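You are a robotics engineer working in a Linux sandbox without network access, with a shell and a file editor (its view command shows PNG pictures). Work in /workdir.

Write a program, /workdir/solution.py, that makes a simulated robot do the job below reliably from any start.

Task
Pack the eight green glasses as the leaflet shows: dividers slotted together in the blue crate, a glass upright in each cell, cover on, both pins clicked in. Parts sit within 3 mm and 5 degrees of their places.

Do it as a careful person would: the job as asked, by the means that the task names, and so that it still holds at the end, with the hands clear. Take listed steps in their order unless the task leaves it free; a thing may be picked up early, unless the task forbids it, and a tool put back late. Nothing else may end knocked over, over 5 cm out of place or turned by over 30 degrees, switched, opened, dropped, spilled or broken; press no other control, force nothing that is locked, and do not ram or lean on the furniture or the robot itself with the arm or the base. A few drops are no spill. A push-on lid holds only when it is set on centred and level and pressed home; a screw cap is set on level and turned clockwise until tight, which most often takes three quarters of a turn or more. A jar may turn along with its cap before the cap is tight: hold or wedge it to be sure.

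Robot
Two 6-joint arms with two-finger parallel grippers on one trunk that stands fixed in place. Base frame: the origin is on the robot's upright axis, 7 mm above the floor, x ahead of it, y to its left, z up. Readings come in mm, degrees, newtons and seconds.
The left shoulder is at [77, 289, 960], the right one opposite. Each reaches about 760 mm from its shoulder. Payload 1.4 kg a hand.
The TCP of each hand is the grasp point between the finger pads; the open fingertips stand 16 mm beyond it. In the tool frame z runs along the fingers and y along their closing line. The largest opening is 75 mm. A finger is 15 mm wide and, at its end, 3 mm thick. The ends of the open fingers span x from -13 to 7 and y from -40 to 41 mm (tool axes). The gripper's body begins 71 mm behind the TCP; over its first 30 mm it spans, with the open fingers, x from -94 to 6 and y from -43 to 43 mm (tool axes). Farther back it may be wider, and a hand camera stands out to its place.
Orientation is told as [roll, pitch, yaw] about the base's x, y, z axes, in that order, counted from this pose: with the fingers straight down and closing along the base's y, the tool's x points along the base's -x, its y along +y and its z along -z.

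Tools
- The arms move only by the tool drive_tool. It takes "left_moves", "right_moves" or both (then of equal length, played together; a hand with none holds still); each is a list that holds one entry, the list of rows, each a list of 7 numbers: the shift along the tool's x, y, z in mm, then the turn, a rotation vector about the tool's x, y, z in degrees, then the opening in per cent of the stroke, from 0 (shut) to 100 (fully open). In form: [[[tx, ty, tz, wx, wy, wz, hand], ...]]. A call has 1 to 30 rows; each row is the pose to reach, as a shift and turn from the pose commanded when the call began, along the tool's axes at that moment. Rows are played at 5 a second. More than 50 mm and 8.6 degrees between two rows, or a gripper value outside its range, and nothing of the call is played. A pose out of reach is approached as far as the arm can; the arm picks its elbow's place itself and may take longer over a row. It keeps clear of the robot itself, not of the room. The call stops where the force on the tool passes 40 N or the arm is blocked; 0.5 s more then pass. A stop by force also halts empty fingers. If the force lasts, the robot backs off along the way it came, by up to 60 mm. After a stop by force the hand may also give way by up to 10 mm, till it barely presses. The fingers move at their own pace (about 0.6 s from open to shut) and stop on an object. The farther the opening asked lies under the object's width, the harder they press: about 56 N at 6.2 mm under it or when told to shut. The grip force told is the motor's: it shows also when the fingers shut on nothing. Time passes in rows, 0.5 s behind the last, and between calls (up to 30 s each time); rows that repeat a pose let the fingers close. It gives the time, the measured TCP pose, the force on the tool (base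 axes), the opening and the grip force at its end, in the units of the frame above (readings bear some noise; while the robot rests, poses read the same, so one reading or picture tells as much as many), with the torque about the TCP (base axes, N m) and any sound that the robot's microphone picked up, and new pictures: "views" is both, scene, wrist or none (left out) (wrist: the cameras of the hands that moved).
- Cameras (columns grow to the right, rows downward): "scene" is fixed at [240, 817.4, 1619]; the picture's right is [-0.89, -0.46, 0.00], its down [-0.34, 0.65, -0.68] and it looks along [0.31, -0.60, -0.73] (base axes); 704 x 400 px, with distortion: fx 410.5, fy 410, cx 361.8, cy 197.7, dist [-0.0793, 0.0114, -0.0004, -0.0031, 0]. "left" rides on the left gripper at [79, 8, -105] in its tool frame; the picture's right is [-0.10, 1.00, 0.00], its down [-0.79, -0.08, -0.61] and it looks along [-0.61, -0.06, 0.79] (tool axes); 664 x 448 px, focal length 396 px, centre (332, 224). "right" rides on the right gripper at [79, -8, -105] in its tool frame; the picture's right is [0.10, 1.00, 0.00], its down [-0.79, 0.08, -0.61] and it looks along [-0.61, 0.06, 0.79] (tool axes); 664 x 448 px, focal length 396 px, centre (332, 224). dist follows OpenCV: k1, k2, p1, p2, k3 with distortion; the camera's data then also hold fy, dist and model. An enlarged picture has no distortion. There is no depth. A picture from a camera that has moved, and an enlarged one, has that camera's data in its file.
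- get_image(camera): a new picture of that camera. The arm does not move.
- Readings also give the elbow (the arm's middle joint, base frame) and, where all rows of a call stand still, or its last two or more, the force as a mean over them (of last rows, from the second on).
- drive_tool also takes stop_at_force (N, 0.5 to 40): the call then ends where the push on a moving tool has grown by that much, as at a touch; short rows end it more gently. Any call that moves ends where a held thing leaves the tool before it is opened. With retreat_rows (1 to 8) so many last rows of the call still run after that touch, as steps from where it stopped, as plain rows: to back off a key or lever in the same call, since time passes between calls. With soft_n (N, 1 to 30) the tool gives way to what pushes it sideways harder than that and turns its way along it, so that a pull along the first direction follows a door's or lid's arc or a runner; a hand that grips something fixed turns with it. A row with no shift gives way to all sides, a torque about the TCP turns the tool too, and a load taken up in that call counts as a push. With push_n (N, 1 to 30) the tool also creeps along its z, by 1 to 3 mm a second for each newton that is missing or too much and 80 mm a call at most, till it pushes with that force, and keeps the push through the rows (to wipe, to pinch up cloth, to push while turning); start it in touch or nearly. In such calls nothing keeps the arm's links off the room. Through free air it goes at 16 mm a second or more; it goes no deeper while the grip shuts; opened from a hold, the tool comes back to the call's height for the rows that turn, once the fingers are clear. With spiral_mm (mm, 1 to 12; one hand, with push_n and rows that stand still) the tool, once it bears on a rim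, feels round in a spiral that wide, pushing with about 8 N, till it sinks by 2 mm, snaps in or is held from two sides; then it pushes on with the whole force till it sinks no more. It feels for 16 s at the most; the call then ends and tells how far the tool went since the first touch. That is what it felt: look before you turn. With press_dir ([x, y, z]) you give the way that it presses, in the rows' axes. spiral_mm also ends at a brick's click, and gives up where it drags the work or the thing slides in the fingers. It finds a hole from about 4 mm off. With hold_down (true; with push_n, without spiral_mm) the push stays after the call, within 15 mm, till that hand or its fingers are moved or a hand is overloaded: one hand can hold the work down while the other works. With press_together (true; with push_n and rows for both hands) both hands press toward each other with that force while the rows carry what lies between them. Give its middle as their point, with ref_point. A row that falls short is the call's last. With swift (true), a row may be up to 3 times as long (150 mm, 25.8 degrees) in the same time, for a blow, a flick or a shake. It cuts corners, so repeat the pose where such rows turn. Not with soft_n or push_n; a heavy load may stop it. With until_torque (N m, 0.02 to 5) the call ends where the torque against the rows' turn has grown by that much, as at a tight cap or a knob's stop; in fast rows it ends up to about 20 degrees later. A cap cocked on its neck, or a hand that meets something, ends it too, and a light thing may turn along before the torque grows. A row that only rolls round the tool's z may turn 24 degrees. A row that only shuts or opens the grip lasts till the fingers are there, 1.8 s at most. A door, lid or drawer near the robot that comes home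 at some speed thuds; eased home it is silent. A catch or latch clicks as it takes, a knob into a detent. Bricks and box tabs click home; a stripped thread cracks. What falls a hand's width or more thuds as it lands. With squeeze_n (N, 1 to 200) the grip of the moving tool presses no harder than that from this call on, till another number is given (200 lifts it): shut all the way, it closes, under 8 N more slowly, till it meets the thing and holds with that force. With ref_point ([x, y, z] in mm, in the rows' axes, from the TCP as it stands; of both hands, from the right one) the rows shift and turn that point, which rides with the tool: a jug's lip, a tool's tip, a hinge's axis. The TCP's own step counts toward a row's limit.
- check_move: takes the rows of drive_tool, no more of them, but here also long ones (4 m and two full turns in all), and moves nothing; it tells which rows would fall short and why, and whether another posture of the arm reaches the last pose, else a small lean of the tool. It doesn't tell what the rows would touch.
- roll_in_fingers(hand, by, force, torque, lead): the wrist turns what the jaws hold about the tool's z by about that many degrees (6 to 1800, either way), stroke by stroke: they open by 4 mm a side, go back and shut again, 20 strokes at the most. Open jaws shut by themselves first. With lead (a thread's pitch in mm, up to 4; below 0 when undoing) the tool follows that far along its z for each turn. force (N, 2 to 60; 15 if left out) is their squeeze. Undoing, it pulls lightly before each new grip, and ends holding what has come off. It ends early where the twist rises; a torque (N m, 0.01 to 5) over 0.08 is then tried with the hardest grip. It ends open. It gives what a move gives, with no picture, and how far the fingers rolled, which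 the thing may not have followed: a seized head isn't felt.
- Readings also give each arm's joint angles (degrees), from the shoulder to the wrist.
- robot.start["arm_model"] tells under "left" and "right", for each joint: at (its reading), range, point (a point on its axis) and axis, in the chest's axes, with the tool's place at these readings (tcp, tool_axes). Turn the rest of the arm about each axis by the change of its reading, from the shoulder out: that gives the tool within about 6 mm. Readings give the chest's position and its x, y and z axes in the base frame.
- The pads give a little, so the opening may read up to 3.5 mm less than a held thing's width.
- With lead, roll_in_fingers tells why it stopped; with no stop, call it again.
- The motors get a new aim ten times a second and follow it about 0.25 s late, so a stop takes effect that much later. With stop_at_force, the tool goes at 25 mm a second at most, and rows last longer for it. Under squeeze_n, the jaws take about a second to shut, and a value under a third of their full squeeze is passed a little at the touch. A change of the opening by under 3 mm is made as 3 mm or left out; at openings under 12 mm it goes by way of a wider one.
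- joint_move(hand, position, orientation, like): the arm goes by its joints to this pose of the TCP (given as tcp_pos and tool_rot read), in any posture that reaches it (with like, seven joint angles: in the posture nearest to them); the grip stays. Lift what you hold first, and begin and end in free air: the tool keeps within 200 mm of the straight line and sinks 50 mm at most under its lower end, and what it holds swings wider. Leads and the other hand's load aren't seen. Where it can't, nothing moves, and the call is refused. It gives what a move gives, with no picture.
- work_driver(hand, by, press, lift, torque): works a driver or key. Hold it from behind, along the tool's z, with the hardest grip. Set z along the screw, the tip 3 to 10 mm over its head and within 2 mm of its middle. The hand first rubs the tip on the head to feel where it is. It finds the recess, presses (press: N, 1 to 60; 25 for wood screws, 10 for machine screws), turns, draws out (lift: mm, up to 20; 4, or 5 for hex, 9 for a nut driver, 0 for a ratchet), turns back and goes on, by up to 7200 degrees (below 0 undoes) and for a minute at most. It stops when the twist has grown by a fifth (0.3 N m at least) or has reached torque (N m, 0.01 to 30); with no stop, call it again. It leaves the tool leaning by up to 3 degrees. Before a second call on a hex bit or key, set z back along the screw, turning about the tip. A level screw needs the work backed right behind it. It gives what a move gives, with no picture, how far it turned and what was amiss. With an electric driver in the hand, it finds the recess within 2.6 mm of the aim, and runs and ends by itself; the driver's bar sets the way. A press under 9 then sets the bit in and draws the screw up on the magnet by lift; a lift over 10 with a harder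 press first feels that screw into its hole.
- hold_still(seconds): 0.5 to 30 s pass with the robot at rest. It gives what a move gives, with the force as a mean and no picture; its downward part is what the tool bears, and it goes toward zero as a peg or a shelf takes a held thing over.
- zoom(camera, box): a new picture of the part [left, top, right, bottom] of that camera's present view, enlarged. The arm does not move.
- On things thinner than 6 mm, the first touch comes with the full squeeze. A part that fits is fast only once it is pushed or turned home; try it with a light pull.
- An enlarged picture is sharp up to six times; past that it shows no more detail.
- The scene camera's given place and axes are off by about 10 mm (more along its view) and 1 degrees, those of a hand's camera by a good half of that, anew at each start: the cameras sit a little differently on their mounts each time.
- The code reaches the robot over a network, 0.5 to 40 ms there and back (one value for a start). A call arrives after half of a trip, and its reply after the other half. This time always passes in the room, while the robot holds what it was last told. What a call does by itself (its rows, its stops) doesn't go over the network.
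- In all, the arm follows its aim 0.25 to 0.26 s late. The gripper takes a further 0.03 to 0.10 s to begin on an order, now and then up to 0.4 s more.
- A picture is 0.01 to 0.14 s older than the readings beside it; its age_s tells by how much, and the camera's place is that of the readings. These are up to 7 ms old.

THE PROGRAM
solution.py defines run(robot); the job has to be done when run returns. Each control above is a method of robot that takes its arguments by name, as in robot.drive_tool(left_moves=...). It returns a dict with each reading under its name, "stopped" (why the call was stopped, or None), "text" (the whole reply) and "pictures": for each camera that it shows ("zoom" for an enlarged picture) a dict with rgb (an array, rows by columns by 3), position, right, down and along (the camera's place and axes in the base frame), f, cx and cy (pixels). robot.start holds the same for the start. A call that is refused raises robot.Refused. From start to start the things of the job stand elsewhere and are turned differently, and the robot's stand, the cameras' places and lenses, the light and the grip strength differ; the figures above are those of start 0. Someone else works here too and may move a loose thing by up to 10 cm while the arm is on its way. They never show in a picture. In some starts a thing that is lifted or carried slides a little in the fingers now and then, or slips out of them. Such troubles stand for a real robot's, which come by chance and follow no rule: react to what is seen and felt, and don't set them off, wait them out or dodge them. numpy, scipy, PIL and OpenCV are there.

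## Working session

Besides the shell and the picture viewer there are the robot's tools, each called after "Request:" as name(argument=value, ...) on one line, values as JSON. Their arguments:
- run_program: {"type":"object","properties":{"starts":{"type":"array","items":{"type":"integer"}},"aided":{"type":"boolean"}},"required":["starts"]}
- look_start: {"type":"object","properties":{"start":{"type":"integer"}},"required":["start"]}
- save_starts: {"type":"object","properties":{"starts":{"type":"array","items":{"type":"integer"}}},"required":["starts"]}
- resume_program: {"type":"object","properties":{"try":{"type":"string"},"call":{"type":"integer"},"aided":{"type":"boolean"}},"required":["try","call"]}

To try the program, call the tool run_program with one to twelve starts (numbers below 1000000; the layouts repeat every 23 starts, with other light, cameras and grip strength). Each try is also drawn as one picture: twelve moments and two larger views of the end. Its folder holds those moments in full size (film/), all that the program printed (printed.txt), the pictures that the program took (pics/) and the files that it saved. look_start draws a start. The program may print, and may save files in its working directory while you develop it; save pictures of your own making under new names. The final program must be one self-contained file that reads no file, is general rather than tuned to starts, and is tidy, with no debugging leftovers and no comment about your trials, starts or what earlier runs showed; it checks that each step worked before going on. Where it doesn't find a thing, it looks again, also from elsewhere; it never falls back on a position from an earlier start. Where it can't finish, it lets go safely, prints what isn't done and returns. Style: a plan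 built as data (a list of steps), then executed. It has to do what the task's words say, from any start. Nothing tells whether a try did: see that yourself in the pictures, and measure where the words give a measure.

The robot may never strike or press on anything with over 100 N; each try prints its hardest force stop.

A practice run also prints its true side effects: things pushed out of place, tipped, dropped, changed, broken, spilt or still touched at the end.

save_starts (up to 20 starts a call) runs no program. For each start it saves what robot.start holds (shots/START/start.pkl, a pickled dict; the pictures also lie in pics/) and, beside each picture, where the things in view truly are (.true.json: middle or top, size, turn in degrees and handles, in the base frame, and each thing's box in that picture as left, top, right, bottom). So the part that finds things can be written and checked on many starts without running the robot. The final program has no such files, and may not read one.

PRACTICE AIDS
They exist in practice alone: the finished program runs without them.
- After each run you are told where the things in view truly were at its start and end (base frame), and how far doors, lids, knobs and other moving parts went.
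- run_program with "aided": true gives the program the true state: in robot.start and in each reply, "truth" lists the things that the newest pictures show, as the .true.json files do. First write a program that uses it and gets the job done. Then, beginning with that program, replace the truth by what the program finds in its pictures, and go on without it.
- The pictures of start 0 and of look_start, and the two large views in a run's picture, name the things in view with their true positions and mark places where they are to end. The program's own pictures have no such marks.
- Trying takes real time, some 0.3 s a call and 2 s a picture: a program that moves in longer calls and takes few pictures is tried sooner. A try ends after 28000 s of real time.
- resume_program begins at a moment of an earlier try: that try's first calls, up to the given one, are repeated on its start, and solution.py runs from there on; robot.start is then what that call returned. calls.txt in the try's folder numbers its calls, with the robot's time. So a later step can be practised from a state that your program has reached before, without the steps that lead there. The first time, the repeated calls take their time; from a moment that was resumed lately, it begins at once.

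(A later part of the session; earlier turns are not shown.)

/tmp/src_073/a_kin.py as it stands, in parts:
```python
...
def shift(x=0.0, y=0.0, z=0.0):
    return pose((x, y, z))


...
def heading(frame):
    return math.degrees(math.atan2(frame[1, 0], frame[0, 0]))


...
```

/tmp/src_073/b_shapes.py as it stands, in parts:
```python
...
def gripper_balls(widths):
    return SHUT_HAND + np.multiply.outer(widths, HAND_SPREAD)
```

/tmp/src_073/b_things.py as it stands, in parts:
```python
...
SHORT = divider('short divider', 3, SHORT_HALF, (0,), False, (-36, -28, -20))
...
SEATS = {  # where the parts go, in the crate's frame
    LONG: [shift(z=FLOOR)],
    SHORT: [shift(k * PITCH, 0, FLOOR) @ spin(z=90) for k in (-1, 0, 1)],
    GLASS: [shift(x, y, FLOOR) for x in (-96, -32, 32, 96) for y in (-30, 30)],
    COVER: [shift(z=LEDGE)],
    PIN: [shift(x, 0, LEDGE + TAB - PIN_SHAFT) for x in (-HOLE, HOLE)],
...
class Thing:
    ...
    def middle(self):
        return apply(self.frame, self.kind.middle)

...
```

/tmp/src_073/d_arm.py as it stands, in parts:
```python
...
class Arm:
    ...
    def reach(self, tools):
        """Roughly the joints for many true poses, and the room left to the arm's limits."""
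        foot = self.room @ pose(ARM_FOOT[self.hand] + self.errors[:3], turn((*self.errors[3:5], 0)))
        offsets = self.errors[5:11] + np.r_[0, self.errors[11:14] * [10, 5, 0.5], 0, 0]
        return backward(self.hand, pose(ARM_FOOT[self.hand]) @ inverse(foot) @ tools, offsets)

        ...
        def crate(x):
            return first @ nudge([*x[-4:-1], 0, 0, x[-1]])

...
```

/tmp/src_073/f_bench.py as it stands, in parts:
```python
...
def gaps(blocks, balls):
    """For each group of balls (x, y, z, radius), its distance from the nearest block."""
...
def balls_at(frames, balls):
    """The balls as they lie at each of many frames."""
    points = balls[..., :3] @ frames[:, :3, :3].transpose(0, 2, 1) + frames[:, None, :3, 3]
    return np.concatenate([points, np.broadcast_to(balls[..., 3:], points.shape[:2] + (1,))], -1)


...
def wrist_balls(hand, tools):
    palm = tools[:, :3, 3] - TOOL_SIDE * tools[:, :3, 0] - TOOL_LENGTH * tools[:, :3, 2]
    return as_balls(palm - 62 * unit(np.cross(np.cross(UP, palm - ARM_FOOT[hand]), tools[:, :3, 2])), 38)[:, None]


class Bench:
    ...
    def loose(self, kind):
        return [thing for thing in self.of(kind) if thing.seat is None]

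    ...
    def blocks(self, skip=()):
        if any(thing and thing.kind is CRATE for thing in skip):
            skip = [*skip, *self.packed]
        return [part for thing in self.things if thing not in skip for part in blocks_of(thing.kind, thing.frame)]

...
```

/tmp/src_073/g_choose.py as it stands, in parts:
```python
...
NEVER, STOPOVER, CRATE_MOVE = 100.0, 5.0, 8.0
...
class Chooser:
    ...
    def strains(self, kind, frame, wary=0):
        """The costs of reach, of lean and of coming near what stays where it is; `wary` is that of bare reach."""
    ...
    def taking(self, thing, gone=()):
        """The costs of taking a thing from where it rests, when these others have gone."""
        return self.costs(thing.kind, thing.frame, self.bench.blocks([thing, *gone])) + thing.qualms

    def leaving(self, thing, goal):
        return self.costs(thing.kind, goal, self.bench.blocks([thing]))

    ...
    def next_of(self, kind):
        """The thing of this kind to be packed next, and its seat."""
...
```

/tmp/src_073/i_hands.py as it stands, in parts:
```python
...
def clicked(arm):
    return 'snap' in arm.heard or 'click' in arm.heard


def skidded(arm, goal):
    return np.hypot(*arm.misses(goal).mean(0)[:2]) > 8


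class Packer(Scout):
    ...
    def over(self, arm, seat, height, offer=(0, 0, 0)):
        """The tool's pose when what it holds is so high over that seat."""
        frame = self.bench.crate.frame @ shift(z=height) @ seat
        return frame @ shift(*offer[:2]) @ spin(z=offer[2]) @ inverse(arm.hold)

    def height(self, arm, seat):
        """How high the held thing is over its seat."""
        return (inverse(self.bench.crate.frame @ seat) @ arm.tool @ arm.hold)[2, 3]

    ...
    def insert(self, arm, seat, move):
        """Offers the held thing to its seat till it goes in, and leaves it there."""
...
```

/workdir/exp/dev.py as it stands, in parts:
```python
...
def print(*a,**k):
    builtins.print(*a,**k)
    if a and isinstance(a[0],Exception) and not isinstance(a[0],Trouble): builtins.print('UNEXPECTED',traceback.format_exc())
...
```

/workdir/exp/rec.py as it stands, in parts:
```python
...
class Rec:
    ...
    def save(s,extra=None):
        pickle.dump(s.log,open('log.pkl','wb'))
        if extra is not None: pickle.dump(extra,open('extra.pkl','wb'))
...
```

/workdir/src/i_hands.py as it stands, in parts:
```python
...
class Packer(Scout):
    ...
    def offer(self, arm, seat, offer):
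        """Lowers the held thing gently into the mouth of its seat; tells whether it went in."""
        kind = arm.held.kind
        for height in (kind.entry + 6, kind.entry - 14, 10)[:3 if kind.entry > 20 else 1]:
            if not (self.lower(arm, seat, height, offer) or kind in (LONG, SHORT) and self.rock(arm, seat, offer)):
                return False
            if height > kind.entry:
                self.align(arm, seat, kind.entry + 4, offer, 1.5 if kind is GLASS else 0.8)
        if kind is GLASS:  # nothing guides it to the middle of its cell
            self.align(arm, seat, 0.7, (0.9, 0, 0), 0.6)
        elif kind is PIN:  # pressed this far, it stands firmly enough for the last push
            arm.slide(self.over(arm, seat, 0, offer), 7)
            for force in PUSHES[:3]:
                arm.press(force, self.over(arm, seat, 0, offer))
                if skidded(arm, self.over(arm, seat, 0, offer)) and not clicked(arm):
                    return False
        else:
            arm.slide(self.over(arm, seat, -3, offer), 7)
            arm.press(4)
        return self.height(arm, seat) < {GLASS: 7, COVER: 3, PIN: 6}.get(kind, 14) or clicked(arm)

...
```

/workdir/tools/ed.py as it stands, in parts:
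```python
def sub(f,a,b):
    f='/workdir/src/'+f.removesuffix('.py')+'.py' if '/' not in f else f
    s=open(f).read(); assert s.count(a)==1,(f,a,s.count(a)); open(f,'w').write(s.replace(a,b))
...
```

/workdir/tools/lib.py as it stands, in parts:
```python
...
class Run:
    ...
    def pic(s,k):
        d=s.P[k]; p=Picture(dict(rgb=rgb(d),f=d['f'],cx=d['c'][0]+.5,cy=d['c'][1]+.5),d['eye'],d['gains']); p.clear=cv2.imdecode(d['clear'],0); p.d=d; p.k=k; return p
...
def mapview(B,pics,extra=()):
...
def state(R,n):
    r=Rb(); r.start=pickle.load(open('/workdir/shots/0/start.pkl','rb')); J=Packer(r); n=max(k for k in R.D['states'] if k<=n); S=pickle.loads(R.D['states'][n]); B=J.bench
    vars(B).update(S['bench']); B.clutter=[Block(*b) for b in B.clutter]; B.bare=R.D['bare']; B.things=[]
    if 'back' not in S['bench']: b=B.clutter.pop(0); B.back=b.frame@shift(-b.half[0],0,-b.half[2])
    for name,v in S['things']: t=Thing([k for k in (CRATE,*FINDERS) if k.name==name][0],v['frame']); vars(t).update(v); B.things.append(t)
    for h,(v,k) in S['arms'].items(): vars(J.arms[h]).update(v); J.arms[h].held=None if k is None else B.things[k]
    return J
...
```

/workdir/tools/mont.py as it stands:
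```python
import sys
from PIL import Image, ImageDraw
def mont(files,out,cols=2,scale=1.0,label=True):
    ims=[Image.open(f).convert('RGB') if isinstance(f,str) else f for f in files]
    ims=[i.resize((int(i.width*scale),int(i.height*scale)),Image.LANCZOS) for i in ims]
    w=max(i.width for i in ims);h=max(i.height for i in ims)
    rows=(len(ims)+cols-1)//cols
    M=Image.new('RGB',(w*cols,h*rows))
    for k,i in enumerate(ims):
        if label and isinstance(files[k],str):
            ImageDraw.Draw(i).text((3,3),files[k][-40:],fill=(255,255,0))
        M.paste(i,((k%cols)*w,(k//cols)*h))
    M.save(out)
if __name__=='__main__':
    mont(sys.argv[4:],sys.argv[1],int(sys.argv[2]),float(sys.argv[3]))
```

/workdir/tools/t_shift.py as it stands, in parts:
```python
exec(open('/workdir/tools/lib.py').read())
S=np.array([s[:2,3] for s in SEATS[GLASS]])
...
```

```bash
cd /workdir && cat > /tmp/e.py <<'E'
import sys; sys.path.insert(0,'/workdir/tools')
from ed import *
sub('i_hands','''                if skidded(arm, self.over(arm, seat, 0, offer)) and not clicked(arm):
                    return False
''','''                if skidded(arm, self.over(arm, seat, 0, offer)) and not clicked(arm):
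                    return False
                if self.height(arm, seat) < 3:  # snapping home while it is gripped, it would jolt the glasses
                    break
''')
E
cat tools/ed.py; python3 /tmp/e.py; grep -n "CRATE_MOVE\|crate_move\|CARRY\|TAKE\|no hand\|SET_DOWN\|locate_crate ->" runs/073_start153/out.txt | cut -c1-170 | head -40; for r in 049_start107 062_start130; do echo $r; grep -n "crate_move\|TAKE\|no hand\|SET_DOWN\|locate_crate ->" runs/$r/out.txt | cut -c1-170 | head -24; done
```

```text
def sub(f,a,b):
    f='/workdir/src/'+f.removesuffix('.py')+'.py' if '/' not in f else f
    s=open(f).read(); assert s.count(a)==1,(f,a,s.count(a)); open(f,'w').write(s.replace(a,b))
def between(f,a,z,b):
    f='/workdir/src/'+f.removesuffix('.py')+'.py' if '/' not in f else f
    s=open(f).read(); assert s.count(a)==1,(f,a,s.count(a)); i=s.index(a); j=s.index(z,i+1) if z else len(s); open(f,'w').write(s[:i]+b+s[j:])
3:[82 134s p36] CRATE_MOVE call 82 cpu 10 [('long ', 1), ('short', 3), ('cover', 1), ('glass', 8), ('pin', 2), ('pin h', 1)]
4:[82 134s p36] crate_move -> (1, array([ 83.2, -55.4,   0. ,   0. ,   0. ,  36.3]))
7:[84 146s p37] locate_crate -> [ 534.5 -241.5  736.6] 143.65053737831715
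8:[84 146s p37] TAKE right crate [ 534.5 -241.5  759.6] tilt 0 lean 10 cost 111.2 grip 3
14:[93 157s p40] SET_DOWN [ 500.  -148.   736.5]
19:[105 174s p42] locate_crate -> [ 502.  -147.9  736.5] -0.22152139424648337
20:[105 174s p42] CRATE_MOVE call 105 cpu 14 [('long ', 1), ('short', 3), ('cover', 1), ('glass', 8), ('pin', 2), ('pin h', 1)]
21:[105 174s p42] crate_move -> None
22:[105 174s p42] CARRY long divider 1 call 105 cpu 16
24:[108 187s p43] TAKE left long divider [612.2 148.2 764.7] tilt 1 lean 40 cost 5.4 grip 74
48:[139 226s p52] locate_crate -> [ 502.1 -148.8  736.8] -0.1386268369034091
49:[139 226s p52] CRATE_MOVE call 139 cpu 18 [('long ', 1), ('short', 3), ('cover', 1), ('glass', 8), ('pin', 2), ('pin h', 1)]
50:[139 226s p52] crate_move -> (1, array([ -2. , -31.2,  -0.4,   0.1,  -0. ,  30.1]))
53:[142 239s p53] locate_crate -> [ 501.6 -147.2  736.5] -0.09691122347936827
54:[142 239s p53] TAKE right crate [ 501.6 -147.2  759.5] tilt 0 lean 0 cost 56.6 grip 2
60:[151 250s p56] SET_DOWN [ 500.  -180.   736.5]
65:[162 266s p58] locate_crate -> [ 502.3 -179.1  736.6] 30.69749002930071
66:[162 266s p58] CRATE_MOVE call 162 cpu 21 [('long ', 1), ('short', 3), ('cover', 1), ('glass', 8), ('pin', 2), ('pin h', 1)]
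67:[162 266s p58] crate_move -> None
68:[162 266s p58] CARRY short divider 3 call 162 cpu 24
70:[165 279s p59] TAKE left short divider [547.9 206.8 764.8] tilt 0 lean 35 cost 2.3 grip 28
92:[199 321s p67] CRATE_MOVE call 199 cpu 25 [('long ', 1), ('short', 3), ('cover', 1), ('glass', 8), ('pin', 2), ('pin h', 1)]
93:[199 321s p67] crate_move -> None
94:[199 321s p67] CARRY short divider 2 call 199 cpu 27
97:[201 326s p68] TAKE left short divider [629.4 229.4 765.2] tilt 0 lean 40 cost 2.7 grip 29
116:[228 366s p75] CRATE_MOVE call 228 cpu 28 [('long ', 1), ('short', 3), ('cover', 1), ('glass', 8), ('pin', 2), ('pin h', 1)]
117:[228 366s p75] crate_move -> None
118:[228 366s p75] CARRY short divider 1 call 228 cpu 31
120:no hand can take the short divider to its place
121:[232 374s p76] CRATE_MOVE call 232 cpu 31 [('long ', 1), ('short', 3), ('cover', 1), ('glass', 8), ('pin', 2), ('pin h', 1)]
122:[232 374s p76] crate_move -> None
123:[232 374s p76] CARRY short divider 1 call 232 cpu 33
125:no hand can take the short divider to its place
126:[235 379s p77] CRATE_MOVE call 235 cpu 33 [('long ', 1), ('short', 3), ('cover', 1), ('glass', 8), ('pin', 2), ('pin h', 1)]
127:[235 379s p77] crate_move -> None
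128:[235 379s p77] CARRY short divider 1 call 235 cpu 36
130:no hand can take the short divider to its place
131:[238 384s p78] CRATE_MOVE call 238 cpu 36 [('long ', 1), ('short', 3), ('cover', 1), ('glass', 8), ('pin', 2), ('pin h', 1)]
132:[238 384s p78] crate_move -> None
133:[238 384s p78] CARRY short divider 1 call 238 cpu 38
049_start107
4:[83 133s p36] crate_move -> (1, array([125.1,  -4.5,   0. ,   0. ,   0. , -66. ]))
7:[85 148s p37] locate_crate -> [ 534.6 -240.9  733.9] 144.04075575222015
8:[85 148s p37] TAKE right crate [ 534.6 -240.9  756.9] tilt 0 lean 10 cost 78.7 grip 3
14:[94 159s p40] SET_DOWN [ 436.  -164.   733.7]
19:[106 178s p42] locate_crate -> [ 439.4 -163.6  733.2] 77.97241928094542
21:[106 178s p42] crate_move -> None
24:[110 194s p43] TAKE left long divider [613.1 150.7 763.8] tilt 1 lean 35 cost 3.4 grip 13
42:[136 229s p50] locate_crate -> [ 439.4 -164.3  733.9] 77.86585630056292
44:[136 229s p50] crate_move -> (1, array([ -2.6, -62.5,  -0.3,   0.1,  -0. , -47.9]))
47:[139 242s p51] locate_crate -> [ 438.3 -162.2  734.5] 77.81156281149207
48:[139 242s p51] TAKE right crate [ 438.4 -162.3  757.5] tilt 0 lean 0 cost 56.6 grip 2
54:[148 253s p54] SET_DOWN [ 500.  -180.   733.7]
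59:[159 269s p56] locate_crate -> [ 499.  -180.   733.9] 30.23838513064998
61:[159 269s p56] crate_move -> None
64:[162 282s p57] TAKE left short divider [549.2 207.7 763.4] tilt 0 lean 35 cost 2.2 grip 28
87:[192 321s p65] crate_move -> (1, array([-46.8,  44.9,   0.5,   0.2,   0. ,  47.7]))
90:[196 338s p66] locate_crate -> [ 499.2 -179.8  733.5] 30.293025777677446
91:[196 338s p66] TAKE right crate [ 499.2 -179.9  756.5] tilt 0 lean 0 cost 25.0 grip 2
97:[205 349s p69] SET_DOWN [ 436.  -164.   733.7]
102:[216 366s p71] locate_crate -> [ 439.3 -163.   733.5] 78.48352786306111
104:[216 366s p71] crate_move -> None
107:[220 378s p72] TAKE left short divider [635.9 233.5 766.8] tilt 1 lean 20 cost 1.5 grip 25
130:[253 418s p80] crate_move -> None
133:[255 421s p81] TAKE left short divider [697.  173.1 763.3] tilt 0 lean 35 cost 2.6 grip 28
062_start130
5:[85 139s p37] crate_move -> (1, array([ 92.2, -67.8,  -0. ,   0. ,   0. ,  24.1]))
8:[87 153s p38] locate_crate -> [ 534.2 -240.2  752.6] 143.88937133968054
9:[87 153s p38] TAKE right crate [ 534.2 -240.2  775.6] tilt 0 lean 10 cost 154.7 grip 3
15:[96 165s p41] SET_DOWN [ 500.  -132.   752.5]
20:[108 181s p43] locate_crate -> [ 499.9 -132.4  752.5] -12.058294743330796
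22:[108 181s p43] crate_move -> None
25:[111 194s p44] TAKE left long divider [611.8 147.7 781.3] tilt 1 lean 35 cost 2.3 grip 28
62:[166 251s p57] locate_crate -> [ 501.8 -134.1  752.8] -12.168130993369012
64:[166 251s p57] crate_move -> (1, array([  7.9, -45.2,  -0.2,  -0.1,  -0. ,  42.2]))
67:[169 263s p58] locate_crate -> [ 500.3 -132.7  752. ] -12.024772635764737
68:[169 263s p58] TAKE right crate [ 500.3 -132.8  775. ] tilt 0 lean 10 cost 58.2 grip 3
74:[178 274s p61] SET_DOWN [ 500.  -180.   752.5]
79:[190 291s p63] locate_crate -> [ 503.7 -178.6  752.6] 30.62534111788812
81:[190 291s p63] crate_move -> None
84:[193 304s p64] TAKE left short divider [548.3 206.8 781.6] tilt 1 lean 35 cost 2.3 grip 28
104:[220 341s p71] crate_move -> None
108:[222 347s p72] TAKE left short divider [630.3 229.4 782.1] tilt 0 lean 40 cost 2.7 grip 29
131:[252 387s p80] crate_move -> None
134:[254 392s p81] TAKE left short divider [694.9 173.1 781.7] tilt 0 lean 40 cost 10.1 grip 74
152:[287 439s p88] locate_crate -> [ 504.2 -179.1  753.2] 30.704211507225665
154:[287 439s p88] crate_move -> (1, array([-39.7,   4. ,  -0.6,   0.2,  -0.1,  77.3]))
157:[291 456s p89] locate_crate -> [ 503.9 -179.5  752.6] 30.590988900543106
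158:[291 456s p89] TAKE right crate [ 503.9 -179.4  775.6] tilt 0 lean 0 cost 24.1 grip 2
164:[300 467s p92] SET_DOWN [ 468.  -196.   752.5]
```

```bash
cd /workdir && cat > /tmp/a.py <<'E'
import sys; sys.path.insert(0,'/workdir/tools')
from lib import *
R=Run('runs/073_start153'); J=state(R,228); B=J.bench
mapview(B,[R.pic(k) for k in range(0,45) if 'file' in R.P[k] and not R.P[k]['held']]).save('view/a.png')
E
python3 /tmp/a.py
```

```text
(no output)
```

View /workdir/view/a.png

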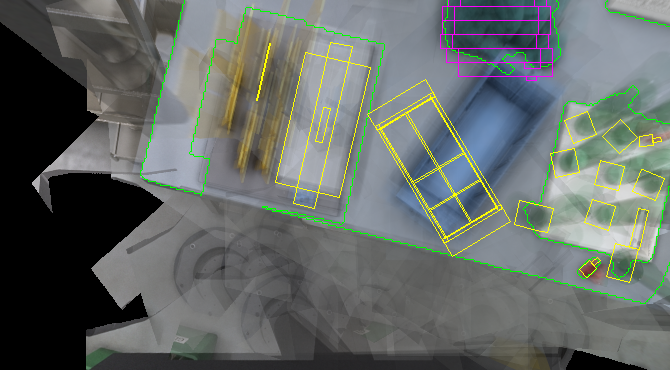

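```bash
cd /workdir && cat > /tmp/a.py <<'E'
import sys; sys.path.insert(0,'/workdir/tools')
from lib import *
R=Run('runs/073_start153')
for n in (82,162,199,228,232,238):
    J=state(R,n); B=J.bench; C=J.chooser
    t=min(B.loose(SHORT),key=lambda t:np.linalg.norm(t.middle[:2]-[697,172]))
    tk=C.taking(t); st=C.strains(SHORT,t.frame)
    print(n,t.middle,'%.1f'%heading(t.frame),tk.min((1,2)),st.min((1,2)))
    tools=t.frame@SHORT.holds
    for a in C.arms:
        j,room=a.reach(np.array([tools,shift(z=SHORT.lift)@tools,shift(z=35)@tools])); r=room[:2].min(0); k=np.unravel_index(r.argmax(),r.shape); print('  ',a.hand,k,room[:,k[0],k[1]],j[:,k[0],k[1]].round(0).tolist())
print(C.arms[0].errors)
print([(int(g),round(float(c),1)) for g,c in enumerate(tk[0].min(0)) if c<NEVER])
for seat in SEATS[SHORT]:
    lv=C.strains(SHORT,B.crate.frame@seat); print([(int(g),round(float(c),1)) for g,c in enumerate(lv[0].min(0)) if c<NEVER])
E
python3 /tmp/a.py; sed -n 60,130p src/a_kin.py
```

```text
82 [693.87 172.23 764.12] 166.8 [  1.23 100.08] [  1.21 100.08]
   left (np.int64(1), np.int64(59)) [41.64 36.66 39.64] [[-11.0, 60.0, 67.0, 11.0, 1.0, 1.0], [-11.0, 54.0, 62.0, 21.0, 1.0, 2.0], [-11.0, 56.0, 65.0, 16.0, 1.0, 2.0]]
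   right (np.int64(1), np.int64(59)) [-153.15 -160.9  -156.45] [[43.0, 86.0, 14.0, 55.0, 31.0, 47.0], [43.0, 81.0, 14.0, 60.0, 31.0, 47.0], [43.0, 83.0, 14.0, 58.0, 31.0, 47.0]]
162 [694.98 171.81 763.99] 166.9 [  1.27 100.08] [  1.22 100.08]
   left (np.int64(1), np.int64(59)) [41.18 36.2  39.19] [[-11.0, 60.0, 67.0, 11.0, 1.0, 1.0], [-11.0, 54.0, 62.0, 22.0, 1.0, 1.0], [-11.0, 56.0, 65.0, 16.0, 1.0, 1.0]]
   right (np.int64(1), np.int64(59)) [-154.45 -162.18 -157.73] [[43.0, 86.0, 14.0, 55.0, 32.0, 47.0], [43.0, 81.0, 14.0, 60.0, 32.0, 47.0], [43.0, 83.0, 14.0, 58.0, 32.0, 47.0]]
199 [694.98 171.81 763.99] 166.9 [  1.22 100.08] [  1.22 100.08]
   left (np.int64(1), np.int64(59)) [41.18 36.2  39.19] [[-11.0, 60.0, 67.0, 11.0, 1.0, 1.0], [-11.0, 54.0, 62.0, 22.0, 1.0, 1.0], [-11.0, 56.0, 65.0, 16.0, 1.0, 1.0]]
   right (np.int64(1), np.int64(59)) [-154.45 -162.18 -157.73] [[43.0, 86.0, 14.0, 55.0, 32.0, 47.0], [43.0, 81.0, 14.0, 60.0, 32.0, 47.0], [43.0, 83.0, 14.0, 58.0, 32.0, 47.0]]
228 [694.98 171.81 763.99] 166.9 [  1.22 100.08] [  1.22 100.08]
   left (np.int64(1), np.int64(59)) [41.18 36.2  39.19] [[-11.0, 60.0, 67.0, 11.0, 1.0, 1.0], [-11.0, 54.0, 62.0, 22.0, 1.0, 1.0], [-11.0, 56.0, 65.0, 16.0, 1.0, 1.0]]
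   right (np.int64(1), np.int64(59)) [-154.45 -162.18 -157.73] [[43.0, 86.0, 14.0, 55.0, 32.0, 47.0], [43.0, 81.0, 14.0, 60.0, 32.0, 47.0], [43.0, 83.0, 14.0, 58.0, 32.0, 47.0]]
232 [694.21 173.23 764.84] 166.9 [  1.21 100.08] [  1.21 100.08]
   left (np.int64(1), np.int64(59)) [41.61 36.59 39.59] [[-11.0, 59.0, 67.0, 11.0, 1.0, 1.0], [-11.0, 54.0, 62.0, 22.0, 1.0, 1.0], [-11.0, 56.0, 65.0, 16.0, 1.0, 1.0]]
   right (np.int64(1), np.int64(59)) [-154.22 -162.03 -157.55] [[43.0, 86.0, 14.0, 55.0, 31.0, 47.0], [43.0, 81.0, 14.0, 60.0, 31.0, 47.0], [43.0, 83.0, 14.0, 58.0, 31.0, 47.0]]
238 [694.76 172.99 764.06] 166.8 [  1.21 100.08] [  1.21 100.08]
   left (np.int64(1), np.int64(59)) [41.75 36.83 39.78] [[-11.0, 60.0, 68.0, 11.0, 1.0, 2.0], [-11.0, 54.0, 63.0, 21.0, 1.0, 2.0], [-11.0, 56.0, 66.0, 16.0, 1.0, 2.0]]
   right (np.int64(1), np.int64(59)) [-154.4  -162.1  -157.67] [[43.0, 86.0, 14.0, 55.0, 32.0, 47.0], [43.0, 81.0, 14.0, 60.0, 32.0, 47.0], [43.0, 83.0, 14.0, 58.0, 32.0, 47.0]]
[-0.    0.   -0.    0.31 -0.82  0.    0.23 -0.13  2.18 -0.03 -0.2   0.04  0.05  0.13 -1.12  0.49  0.06  0.04  0.17 -0.1  -0.01]
[(13, 1.2), (14, 1.4), (28, 1.2), (29, 1.3), (43, 1.4), (44, 1.2), (58, 2.0), (59, 2.2), (73, 1.9), (74, 2.0), (88, 2.0), (89, 2.0)]
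[(13, 1.2), (14, 1.4), (28, 1.2), (29, 1.3), (43, 1.4), (44, 1.2), (57, 3.0), (58, 2.0), (59, 2.2), (73, 1.9), (74, 2.0), (88, 2.0), (89, 2.0)]
[(13, 1.4), (14, 1.4), (29, 1.3), (44, 1.3), (58, 2.1), (59, 2.2), (73, 2.4), (74, 2.1), (89, 2.0)]
[(14, 1.6), (29, 2.3), (59, 2.4), (74, 2.5)]
    return frame if frame[:3, 0] @ other[:3, 0] >= 0 else frame * [-1, -1, 1, 1]


def axes_of(rpy):
    return Rotation.from_euler('xyz', rpy, degrees=True).as_matrix() @ FINGERS_DOWN


def rpy_of(frame):
    return Rotation.from_matrix(frame[:3, :3] @ FINGERS_DOWN).as_euler('xyz', degrees=True)


# ---------------------------------------------------------------- kinematics
# Joints, in degrees: bearing, shoulder, elbow, wrist pitch, wrist yaw, roll.

HANDS = ('left', 'right')
ARM_FOOT = {'left': np.array([60.0, 300.0, 960.0]), 'right': np.array([60.0, -300.0, 960.0])}
SHOULDER, UPPER_ARM, FOREARM, WRIST, TOOL_SIDE, TOOL_LENGTH = 20.0, 264.0, 252.24, 74.0, 44.0, 166.3
ELBOW_BEND = 13.76
JOINT_LOW = np.array([-148.0, -88.0, 2.0, -88.0, -88.0, -118.0])
JOINT_HIGH = np.array([148.0, 118.0, 175.0, 88.0, 88.0, 118.0])


def nearest_hand(point):
    return 'left' if point[1] > 0 else 'right'


def chain(hand, q):
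    """Tool pose, a point on each joint's axis and the axes themselves."""
    a, s, e, p, w, r = np.radians(q)
    out = np.array([math.cos(a), math.sin(a), 0.0])
    side = np.array([-out[1], out[0], 0.0])

    def link(angle):
        return out * math.sin(angle) + UP * math.cos(angle)

    shoulder = ARM_FOOT[hand] + SHOULDER * out
    elbow = shoulder + UPPER_ARM * link(s)
    wrist = elbow + FOREARM * link(s + e - math.radians(ELBOW_BEND))
    along, across = link(s + e + p), link(s + e + p + math.pi / 2)
    palm = wrist + WRIST * along
    z = along * math.cos(w) - side * math.sin(w)
    y = side * math.cos(w) + along * math.sin(w)
    x, y = across * math.cos(r) + y * math.sin(r), y * math.cos(r) - across * math.sin(r)
    tool = pose(palm + TOOL_SIDE * x + TOOL_LENGTH * z, np.array([x, y, z]).T)
    return (tool, np.array([ARM_FOOT[hand], shoulder, elbow, wrist, palm, palm]),
            np.array([UP, side, side, side, across, z]))


def forward(hand, q):
    return chain(hand, q)[0]


def backward(hand, tools, offsets=np.zeros(6)):
    """Joints for one or many tool poses, and the room (degrees) left to the nearest limit."""
    x, y, z, place = (tools[..., :3, k] for k in range(4))
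    palm = place - TOOL_SIDE * x - TOOL_LENGTH * z - ARM_FOOT[hand]
    a = np.arctan2(palm[..., 1], palm[..., 0])
    c, s = np.cos(a), np.sin(a)
    pitch = np.arctan2(z[..., 0] * c + z[..., 1] * s, z[..., 2]) % (2 * np.pi)
    w = np.arcsin(np.clip(z[..., 0] * s - z[..., 1] * c, -1, 1))
    r = np.arctan2(x[..., 1] * c - x[..., 0] * s, y[..., 1] * c - y[..., 0] * s)
    out = np.hypot(palm[..., 0], palm[..., 1]) - SHOULDER - WRIST * np.sin(pitch)
    high = palm[..., 2] - WRIST * np.cos(pitch)
    cosine = (out ** 2 + high ** 2 - UPPER_ARM ** 2 - FOREARM ** 2) / (2 * UPPER_ARM * FOREARM)
    bend = np.arccos(np.clip(cosine, -1, 1))
    shoulder = np.arctan2(out, high) - np.arctan2(FOREARM * np.sin(bend), UPPER_ARM + FOREARM * np.cos(bend))
    elbow = bend + math.radians(ELBOW_BEND)
    q = np.degrees(np.stack([a, shoulder, elbow, pitch - shoulder - elbow, w, r], -1)) - offsets
    room = np.minimum(q - JOINT_LOW, JOINT_HIGH - q).min(-1)
    stretch = np.where(cosine < 1, np.degrees(bend), (1 - cosine) * 100) - offsets[2] - 12.0
    return q, np.minimum(room, stretch)
```

```bash
cd /workdir && cat > /tmp/a.py <<'E'
import sys; sys.path.insert(0,'/workdir/tools')
from lib import *
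R=Run('runs/073_start153')
for n in (199,228,232):
    J=state(R,n); B=J.bench; C=J.chooser
    t,seat=C.next_of(SHORT); print(n,t.middle,seat[:3,3],t.seat is None)
    def L(c): return [(int(g),round(float(x),1)) for g,x in enumerate(c[0].min(0)) if x<NEVER]
    print(' take',L(C.taking(t)))
    g=B.crate.frame@seat
    print(' strain',L(C.strains(SHORT,g))); print(' leave',L(C.leaving(t,g)))
    st=C.strains(SHORT,g)[0]
    for tw,gr in np.argwhere(st<NEVER):
        T=(g@SHORT.holds[tw,gr])[None]
        bl=B.blocks([t])
        G=[gaps([b],balls_at(T,gripper_balls(10)))[0] for b in bl]; W=[gaps([b],wrist_balls('left',T))[0] for b in bl]
        if n==228: print('  ',gr,'hand %.1f'%min(G),bl[np.argmin(G)].frame[:3,3],bl[np.argmin(G)].half,'wrist %.1f'%min(W),bl[np.argmin(W)].frame[:3,3])
    if n==228:
      for gr in (13,14,28,29,43,44,58,59,73,74):
        tw=C.strains(SHORT,t.frame)[0,:,gr].argmin(); T=(t.frame@SHORT.holds[tw,gr])[None]
        G=[gaps([b],balls_at(T,gripper_balls(10)))[0] for b in bl]; W=[gaps([b],wrist_balls('left',T))[0] for b in bl]
        print('  T',gr,'hand %.1f'%min(G),bl[np.argmin(G)].frame[:3,3],bl[np.argmin(G)].half,'wrist %.1f'%min(W))
E
python3 /tmp/a.py
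```

```text
199 [630.88 230.31 763.31] [0. 0. 4.] True
 take [(9, 1.0), (10, 0.7), (11, 0.8), (12, 0.9), (13, 1.1), (14, 1.3), (25, 0.7), (26, 0.7), (27, 0.8), (28, 1.0), (29, 1.2), (40, 0.7), (41, 0.6), (42, 0.8), (43, 0.9), (44, 1.1), (54, 1.7), (55, 1.5), (56, 1.6), (57, 1.7), (58, 1.9), (59, 2.1), (70, 1.4), (71, 1.4), (72, 1.6), (73, 1.8), (74, 2.0), (85, 1.4), (86, 1.4), (87, 1.5), (88, 1.7), (89, 1.9)]
 strain [(13, 1.4), (14, 1.4), (28, 1.9), (29, 1.3), (44, 1.3), (58, 2.1), (59, 2.2), (73, 2.2), (74, 2.1), (89, 2.0)]
 leave [(13, 2.2), (14, 3.4), (28, 2.0), (29, 1.5), (44, 2.4), (58, 2.8), (59, 3.5), (73, 2.3), (74, 2.2), (89, 2.2)]
228 [694.98 171.81 763.99] [64.  0.  4.] True
 take [(13, 1.2), (14, 1.4), (28, 1.2), (29, 1.3), (43, 1.6), (44, 1.2), (58, 2.0), (59, 2.2), (73, 1.9), (74, 2.0), (88, 2.0), (89, 2.0)]
 strain [(14, 1.6), (29, 2.3), (59, 2.4), (74, 2.5)]
 leave []
   14 hand -6.2 [588.85  53.53 765.67] [134.1  66.2  20.5] wrist 162.0 [ 503.47 -178.51  738.43]
   29 hand -4.7 [588.85  53.53 765.67] [134.1  66.2  20.5] wrist 162.0 [ 503.47 -178.51  738.43]
   59 hand -0.3 [588.85  53.53 765.67] [134.1  66.2  20.5] wrist 162.0 [ 503.47 -178.51  738.43]
   74 hand 0.1 [588.85  53.53 765.67] [134.1  66.2  20.5] wrist 162.0 [ 503.47 -178.51  738.43]
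  T 13 hand 55.6 [588.85  53.53 765.67] [134.1  66.2  20.5] wrist 162.0
  T 14 hand 50.6 [588.85  53.53 765.67] [134.1  66.2  20.5] wrist 162.0
  T 28 hand 55.6 [588.85  53.53 765.67] [134.1  66.2  20.5] wrist 162.0
  T 29 hand 50.6 [588.85  53.53 765.67] [134.1  66.2  20.5] wrist 162.0
  T 43 hand 55.6 [588.85  53.53 765.67] [134.1  66.2  20.5] wrist 162.0
  T 44 hand 50.6 [588.85  53.53 765.67] [134.1  66.2  20.5] wrist 162.0
  T 58 hand 58.5 [588.85  53.53 765.67] [134.1  66.2  20.5] wrist 162.0
  T 59 hand 52.6 [588.85  53.53 765.67] [134.1  66.2  20.5] wrist 162.0
  T 73 hand 58.5 [588.85  53.53 765.67] [134.1  66.2  20.5] wrist 162.0
  T 74 hand 52.6 [588.85  53.53 765.67] [134.1  66.2  20.5] wrist 162.0
232 [694.21 173.23 764.84] [64.  0.  4.] True
 take [(13, 1.2), (14, 1.4), (28, 1.2), (29, 1.3), (43, 1.5), (44, 1.2), (58, 2.0), (59, 2.2), (73, 1.9), (74, 2.0), (88, 2.0), (89, 2.0)]
 strain [(14, 1.6), (29, 2.3), (59, 2.4), (74, 2.5)]
 leave []
```

```bash
cd /workdir && cat src/f_bench.py; cat tools/t_move.py; cat /tmp/m_new | tail -30 | cut -c1-200
```

```text
# ---------------------------------------------------------------- the bench and the ways over it

Block = namedtuple('Block', 'frame half round skin', defaults=(0.0,))


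def block(frame, low, high, is_round=False):
    low, high = np.array(low, float), np.array(high, float)
    return Block(frame @ pose((low + high) / 2), (high - low) / 2, is_round)


def blocks_of(kind, frame):
    return [block(frame, low, high, kind.round) for low, high in kind.bulk]


ROBOT = [block(np.eye(4), (-100, -435, 800), (146, 435, 895))._replace(skin=26.0),
         *(block(pose(foot), *box(60, 60, -65, 100), True) for foot in ARM_FOOT.values())]


def gaps(blocks, balls):
    """For each group of balls (x, y, z, radius), its distance from the nearest block."""
    points = np.ascontiguousarray(balls[..., :3].reshape(-1, 3).T)
    least = np.full(points.shape[1], 200.0)
    frames = np.reshape([part.frame for part in blocks], (-1, 4, 4))
    halves = np.reshape([part.half for part in blocks], (-1, 3))
    apart = np.maximum(points.min(1) - frames[:, :3, 3], frames[:, :3, 3] - points.max(1))
    near = (apart < np.einsum('nij,nj->ni', abs(frames[:, :3, :3]), halves) + 80).all(1)
    for frame, half, is_round, skin in itertools.compress(blocks, near):
        beyond = abs(frame[:3, :3].T @ (points - frame[:3, 3:]))
        if is_round:
            beyond[0], beyond[1] = np.sqrt(beyond[0] ** 2 + beyond[1] ** 2), 0
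        beyond -= half[:, None]
        least = np.minimum(least, np.sqrt((np.maximum(beyond, 0) ** 2).sum(0)) + np.minimum(beyond.max(0), 0) - skin)
    return (least.reshape(balls.shape[:-1]) - balls[..., 3]).min(-1)


def balls_at(frames, balls):
    """The balls as they lie at each of many frames."""
    points = balls[..., :3] @ frames[:, :3, :3].transpose(0, 2, 1) + frames[:, None, :3, 3]
    return np.concatenate([points, np.broadcast_to(balls[..., 3:], points.shape[:2] + (1,))], -1)


def as_balls(points, radius=0.0):
    return np.c_[points, np.full(len(points), radius)]


def wrist_balls(hand, tools):
    palm = tools[:, :3, 3] - TOOL_SIDE * tools[:, :3, 0] - TOOL_LENGTH * tools[:, :3, 2]
    return as_balls(palm - 62 * unit(np.cross(np.cross(UP, palm - ARM_FOOT[hand]), tools[:, :3, 2])), 38)[:, None]


class Bench:
    """What is known of the table and the things on it."""

    def __init__(self):
        self.table = ARM_FOOT['left'][2] - 220.0  # only to aim the first looks; then it is measured
        self.things = []
        self.clutter, self.back = [], np.eye(4)
        self.fallen = {}  # for each kind, from where the last thing fell
        self.stood, self.spots = [], []  # on the boards: where glasses stood, and where things can be set down
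        self.bare = np.zeros(COARSE.xy.shape[:2])  # how far the table is bare around each cell
        self.unseen(480.0)

    def unseen(self, middle):
        """Until the things are found, the hands keep well over the table and away from its back."""
        self.clutter = [block(shift(z=self.table), (150, -900, 0), (1000, 900, 95))]
        self.back = shift(middle + 170, 0, self.table)

    def of(self, *kinds):
        return [thing for thing in self.things if thing.kind in kinds]

    def missing(self, kind):
        return kind.count - len(self.of(kind))

    def loose(self, kind):
        return [thing for thing in self.of(kind) if thing.seat is None]

    @property
    def crate(self):
        return self.of(CRATE)[0]

    @property
    def packed(self):
        return [thing for thing in self.things if thing.seat is not None]

    def vacant(self, kind):
        return [seat for seat in SEATS[kind] if not any(thing.is_in(seat) for thing in self.of(kind))]

    def strays(self, kind):
        """The things of this kind that are in or on the crate, but not properly in a seat."""
        return [thing for thing in self.of(kind) if not any(thing.is_in(seat) for seat in SEATS[kind])
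                and (abs(apply(inverse(self.crate.frame), thing.middle)[:2]) < [CRATE_LENGTH, CRATE_WIDTH]).all()]

    def crate_shape(self):
        """What shows of the crate as it is packed by now."""
        if not self.packed:
            return EMPTY_CRATE
        covers = [placed(COVER.shape, thing.seat) for thing in self.packed if thing.kind is COVER]
        dividers = [placed(thing.kind.seated, thing.seat) for thing in self.packed if thing.kind in (LONG, SHORT)]
        return together([CRATE_FLANGES, *covers] if covers else [CRATE_RIM, *dividers])

    def set_crate(self, frame):
        self.crate.frame = facing(frame, self.crate.frame)
        for thing in self.packed:
            thing.frame = self.crate.frame @ thing.seat

    def vacate(self, thing):
        """Notes where a board is flat, as a thing is lifted off it."""
        height = thing.frame[2, 3] - self.table - BOARD
        if tilt(thing.frame) < 3 and abs(height) < 3.5:
            frame = shift(z=-height) @ levelled(thing.frame)
            if thing.kind is COVER:
                self.spots += list(apply(frame, lattice(*box(100, 25, 0, 0), 50)))
            if thing.kind is GLASS:
                self.spots += [(frame[:3, 3] + a + b) / 3 for a, b in itertools.combinations(self.stood, 2)]
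                self.stood.append(frame[:3, 3])

    def lose(self, thing, frame):
        """Notes that a thing has fallen from this frame."""
        if thing.kind is CRATE:
            self.set_crate(shift(z=self.table - frame[2, 3]) @ levelled(frame))
        else:
            self.things.remove(thing)
        self.fallen[thing.kind] = apply(frame, thing.kind.middle)

    @property
    def scenery(self):
        """What stands at the back is not known, so the hands keep out of there, but for a bay where a thing has rolled."""
        places = apply(inverse(self.back), np.reshape([thing.middle for thing in self.things], (-1, 3)))
        bay = places[places[:, 0] > -60] + [60, 0, 0]
        parts = [(bay[:, 0].max(), -1200, 1200), (0, -1200, bay[:, 1].min() - 160),
                 (0, bay[:, 1].max() + 160, 1200)] if len(bay) else [(0, -1200, 1200)]
        return self.clutter + [block(self.back, (front, right, 0), (900, left, 330)) for front, right, left in parts]

    @property
    def fixed(self):
        return [*ROBOT, block(shift(z=self.table), (100, -1000, -40), (1200, 1000, 0))] + self.scenery

    def headroom(self, balls):
        """How far each group of balls stays from what is fixed; where the table is not bare, a board may lie on it."""
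        ground = self.table + BOARD * (COARSE.at(self.bare, balls) < 10)
        return np.minimum(gaps(self.fixed, balls), (balls[..., 2] - balls[..., 3] - ground).min(-1)) - 1

    def blocks(self, skip=()):
        if any(thing and thing.kind is CRATE for thing in skip):
            skip = [*skip, *self.packed]
        return [part for thing in self.things if thing not in skip for part in blocks_of(thing.kind, thing.frame)]

    def clearance(self, arm, tools):
        """How far hand, wrist and load stay from everything else at each of these poses."""
        balls = gripper_balls(max(arm.width, arm.opening))
        if arm.held:
            balls = np.r_[balls, as_balls(apply(arm.hold, arm.held.kind.hull))]
        return gaps(self.fixed + self.blocks([arm.held]),
                    np.concatenate([balls_at(tools, balls), wrist_balls(arm.hand, tools)], 1))

    def travel(self, arm, goal):
        """Takes the hand to a true pose, in an arc over whatever is in the way."""
        start, end = backward(arm.hand, arm.aim)[0], arm.joints_for(goal)
        time = np.linspace(0, 1, 41)[:, None]
        options = []
        for arc in (0, 4, 9, 15, 23):
            share = np.clip((time - 0.1) / 0.8, 0, 1) if arc else time
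            rise = np.sin(np.pi / 2 * np.clip(3 * np.minimum(time, 1 - time), 0, 1))
            way = start + (end - start) * share ** 2 * (3 - 2 * share) + arc * rise * [0, -1, 0, 1, 0, 0]
            way = np.clip(way, np.minimum(JOINT_LOW, np.minimum(start, end)), np.maximum(JOINT_HIGH, np.maximum(start, end)))
            tools = np.array([arm.tool_at(joints) for joints in way])
            free = self.clearance(arm, tools)
            gone = np.r_[0, np.cumsum(np.linalg.norm(np.diff(tools[:, :3, 3], axis=0), axis=1))]
            wanted = np.minimum(22, np.minimum(free[0] + 0.3 * gone, free[-1] + 0.3 * (gone[-1] - gone)) - 3)
            options.append(((wanted - free).max(), arc, way, tools))
            if options[-1][0] <= 0:
                break
        _, _, way, tools = min(options, key=lambda option: option[0] + 0.1 * option[1])
        steps = np.array([difference(a, b) for a, b in zip(tools, tools[1:])])
        rows = np.maximum(np.linalg.norm(steps[:, :3], axis=1) / (30 if arm.held else 42),
                          np.linalg.norm(steps[:, 3:], axis=1) / 8)
        rows = np.r_[0, np.cumsum(rows + 1e-6)]
        arm.follow([[np.interp(share * rows[-1], rows, joint) for joint in way.T] for share in eased(rows[-1])]
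                   + [end])

    def views(self, arm, points, distances, direction=UP, leans=(0, 12, 24, 36), pixel=(0, -95)):
        """Free tool poses that look at the points: the poses, their joints, the share seen and the lean."""
        target = np.mean(points, 0)
        sight = unit([*pixel, 396.0])
        aiming = pose(axes=Rotation.align_vectors([-UP], [sight])[0].as_matrix()) @ inverse(arm.mount)
        base = pose(target, Rotation.align_vectors([unit(direction)], [UP])[0].as_matrix())
        rolls = np.array([spin(z=roll) for roll in range(0, 360, 15)])
        seats = [(lean, base @ spin(z=around) @ spin(y=lean) @ shift(z=distance)) for distance in distances
                 for lean in leans for around in range(0, 360, 45 if lean else 360)]
        tools = np.concatenate([seat @ rolls @ aiming for _, seat in seats])
        lean = np.repeat([lean for lean, _ in seats], len(rolls))
        joints, room = arm.reach(tools)
        good = np.flatnonzero((room > 4) & (abs(joints[:, 0]) < 95) & (joints[:, 1] > -25) & (joints[:, 2] < 140))
        if len(good):
            good = good[self.clearance(arm, tools[good]) > 22]
        return tools[good], joints[good], self.shares(arm, tools[good], points), lean[good]

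    @staticmethod
    def shares(arm, tools, points):
        """How many of the points the hand's camera sees from each of these poses."""
        blank = Picture({'rgb': np.zeros((448, 664, 3), np.uint8), 'f': 396.0, 'cx': 332, 'cy': 224}, arm.mount, 1)
        load = [apply(arm.hold, arm.held.kind.opaque)] if arm.held else []
        blank.hide(gripper_hulls(arm.width if arm.held else arm.opening) + load, 12)
        blank.clear[:14] = 0
        return blank.sees((points - tools[:, None, :3, 3]) @ tools[:, :3, :3]).mean(-1)

    def look(self, arm, points, distances, direction=UP, **options):
        """A picture of the points from the handiest place that shows them well."""
        tools, joints, share, lean = self.views(arm, points, distances, direction, **options)
        if not len(tools):
            raise Trouble(f'the {arm.hand} hand finds no place to look from')
        self.travel(arm, tools[np.argmin(0.3 * lean - 60 * share + 0.08 * abs(joints - arm.joints).max(1))])
        return arm.picture()

    def peek(self, arm, tool, points, aside=0):
        """A picture of the points from near this pose, or so far to its side, with the hand turned as it is there."""
        shifts = np.array([(x, y, z) for x in range(-160, 161, 32) for y in range(-160, 161, 32) for z in (0, 40)])
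        tools = np.array([pose(offset) for offset in shifts]) @ tool
        merit = 600 * np.minimum(self.shares(arm, tools, points), 0.7) - np.linalg.norm(shifts, axis=1)
        merit += 2 * np.minimum(abs(shifts @ tool[:3, 1]), aside)
        merit -= 1000 * (arm.reach(tools)[1] < 0.5) + 20 * np.maximum(12 - self.clearance(arm, tools), 0)
        self.travel(arm, tools[merit.argmax()])
        return arm.picture()

    def map_table(self, albums):
        """Finds from each hand's pictures where the table is bare, and where a cloth lies on it."""
        def beside(thing):
            return (abs(apply(inverse(levelled(thing.frame)), COARSE.level(0))[..., :2]) - thing.kind.hull.max(0)[:2]).max(-1)

        around = beside(self.crate)
        bare, cloth = np.zeros((2,) + around.shape)
        for pictures in albums:
            flats = []
            for picture in pictures:
                teal, seen = COARSE.flatten(picture, mask(picture, 'teal'), self.table + 30)
                cloth += teal - 0.5 * seen
                red, green, blue = cv2.split(cv2.log(cv2.GaussianBlur(as_float(picture), (0, 0), 1.5) + 10))
                crate, seen = COARSE.flatten(picture, mask(picture, 'blue'), self.table)
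                tints = [COARSE.flatten(picture, image, self.table)[0] for image in (blue - red, blue - green, -green)]
                flats.append((np.stack(tints, -1), (seen > 0.99) & (crate < 0.01)))
            usual = np.median(np.concatenate([flat[seen & (around > 4) & (around < 40)] for flat, seen in flats]), 0)
            for flat, seen in flats:
                bare += seen * ((abs(flat - usual - [0.05, 0.03, 0.1]) < [0.1, 0.065, 0.4]).all(-1) - 0.45)
        bare = ndimage.binary_closing(ndimage.binary_opening(bare > 0) | (around < 4), iterations=2)
        for thing in self.of(COVER, LONG, SHORT):  # their board is nearly of the table's colour
            bare &= beside(thing) > (18 if thing.kind is COVER else 60)
        labels, _ = ndimage.label(bare)
        self.bare = ndimage.distance_transform_edt(labels == labels.flat[around.argmin()]) * COARSE.cell
        cloth = ndimage.binary_opening(ndimage.binary_closing(cloth > 0, iterations=3), iterations=4)
        self.clutter, self.back = [], self.behind_things()
        for heap, height in ((cloth, 60), (ndimage.binary_erosion(cloth, iterations=6), 125)):
            for row in range(0, len(heap), 7):
                for part in ndimage.find_objects(np.uint8(heap[row:row + 7])):
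                    cells = COARSE.xy[row:row + 7][part]
                    self.clutter.append(block(shift(z=self.table), (*cells[0, 0] - 2, 0), (*cells[-1, -1] + 2, height)))

    def behind_things(self):
        yaw = np.median([wrap(heading(thing.frame), 180) for thing in self.of(LONG, SHORT, COVER)] or [0])
        frame = shift(z=self.table) @ spin(z=yaw)
        depth = max(apply(inverse(frame), thing.hull)[:, 0].max() for thing in self.of(CRATE, COVER, LONG, GLASS))
        return frame @ shift(depth + 65)
exec(open('/workdir/tools/lib.py').read())
from multiprocessing import Pool
def one(r):
    R=Run(r); n=min(R.D['states']); J=state(R,n); B=J.bench; C=J.chooser
    pins=np.mean([t.middle for t in B.of(PIN)],0)
    B.things=[t for t in B.things if t.kind is not HOLDER or np.linalg.norm(t.middle-pins)<250]
    k=len(list(itertools.islice(C.crate_places(),700))); m=C.crate_move(); F=B.crate.frame
    s='%s places %d at %s %.0f'%(r[5:],k,F[:2,3].round(),wrap(heading(F),180))
    if m: F=m[1]; s+=' -> %s %.0f cost %.1f'%(F[:2,3].round(),wrap(heading(F),180),m[0].cost)
    B.things=[t for t in B.things if t.kind in (CRATE,COVER,PIN,HOLDER)]; B.of(COVER)[0].seat=SEATS[COVER][0]; B.set_crate(F)
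    steep=PIN.grips[:,2,2]>-0.66
    for seat in SEATS[PIN]:
        L=C.leaving(B.of(PIN)[0],B.crate.frame@seat); s+='  | any %s lying %s'%(L.min((1,2)).round(),L[...,steep].min((1,2)).round())
    return s
with Pool(2) as p:
    for o in p.map(one,sorted(sum([glob.glob(f'runs/{b}_*') for b in sys.argv[1:]],[]))): print(o)
062_start123 places 700 at [395. 157.] 7 -> [356. 156.] -84 cost 27.3  | any [1. 2.] lying [7. 3.]  | any [  1. 100.] lying [  3. 100.]
062_start124 places 700 at [405. -91.] 37 -> [372. -84.] 78 cost 26.3  | any [100.   2.] lying [100.   3.]  | any [2. 1.] lying [  3. 100.]
062_start125 places 700 at [435.   4.] -87  | any [100.   2.] lying [100.   3.]  | any [  2. 100.] lying [  3. 100.]
062_start126 places 700 at [509. 107.] -9 -> [420.  60.] -78 cost 29.3  | any [100.   2.] lying [100.   3.]  | any [  2. 100.] lying [  3. 100.]
062_start127 places 700 at [485.  50.] 85  | any [100.   2.] lying [100.   3.]  | any [  2. 100.] lying [  3. 100.]
062_start128 places 700 at [482. 229.] -31 -> [388. 204.] -78 cost 22.2  | any [1. 2.] lying [7. 3.]  | any [  1. 100.] lying [  3. 100.]
062_start129 places 700 at [429. 178.] -63  | any [2. 3.] lying [100.   3.]  | any [  2. 100.] lying [  3. 100.]
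062_start130 places 468 at [ 534. -241.] -36 -> [ 500. -132.] -12 cost 154.7  | any [100. 100.] lying [100. 100.]  | any [2. 2.] lying [3. 3.]
062_start131 places 700 at [431. 199.] -33 -> [356. 172.] -72 cost 22.8  | any [1. 2.] lying [100.   3.]  | any [  2. 100.] lying [  3. 100.]
062_start132 places 700 at [481. -43.] -51 -> [420. -20.] -90 cost 27.6  | any [100.   2.] lying [100.   3.]  | any [  2. 100.] lying [  3. 100.]
062_start133 places 700 at [458. 146.] -2 -> [452. 140.] -78 cost 28.1  | any [2. 2.] lying [100.   3.]  | any [  2. 100.] lying [  3. 100.]
062_start134 places 700 at [426.  37.] 3 -> [420.  28.] -84 cost 23.3  | any [  2. 100.] lying [  3. 100.]  | any [100.   2.] lying [100.   3.]
071_start135 places 680 at [520.  42.] -14 -> [500.  12.] -72 cost 27.8  | any [100.   2.] lying [100.   3.]  | any [  2. 100.] lying [  3. 100.]
071_start136 places 700 at [432.  98.] 55  | any [1. 2.] lying [4. 3.]  | any [  2. 100.] lying [  5. 100.]
071_start137 places 700 at [503.  70.] 85  | any [100.   2.] lying [100.   3.]  | any [  2. 100.] lying [  3. 100.]
071_start138 places 700 at [487.  71.] 49 -> [404.  44.] -78 cost 28.2  | any [100.   2.] lying [100.   3.]  | any [  2. 100.] lying [  3. 100.]
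071_start139 places 222 at [480. -92.] -0 -> [452. -68.] 6 cost 53.9  | any [100. 100.] lying [100. 100.]  | any [2. 3.] lying [100. 100.]
071_start140 places 700 at [440.  22.] 2 -> [372.  44.] 90 cost 22.5  | any [2. 2.] lying [100.   3.]  | any [  2. 100.] lying [  3. 100.]
071_start141 places 700 at [386.  19.] 81  | any [2. 2.] lying [100.   3.]  | any [  2. 100.] lying [  3. 100.]
071_start142 places 700 at [392. 208.] 56  | any [1. 1.] lying [3. 3.]  | any [  1. 100.] lying [  6. 100.]
071_start143 places 700 at [431. -36.] 2 -> [372.  -4.] -66 cost 15.1  | any [2. 2.] lying [  4. 100.]  | any [100.   1.] lying [100.   3.]
071_start144 places 598 at [494.  59.] -4 -> [372.  12.] 84 cost 25.9  | any [  2. 100.] lying [  3. 100.]  | any [100.   2.] lying [100.   3.]
071_start145 places 576 at [466. 114.] 6 -> [356.  76.] 84 cost 26.6  | any [2. 2.] lying [8. 3.]  | any [  1. 100.] lying [  3. 100.]
071_start146 places 700 at [395. 157.] 7 -> [356. 156.] -78 cost 27.3  | any [  1. 100.] lying [  3. 100.]  | any [1. 2.] lying [9. 3.]
```

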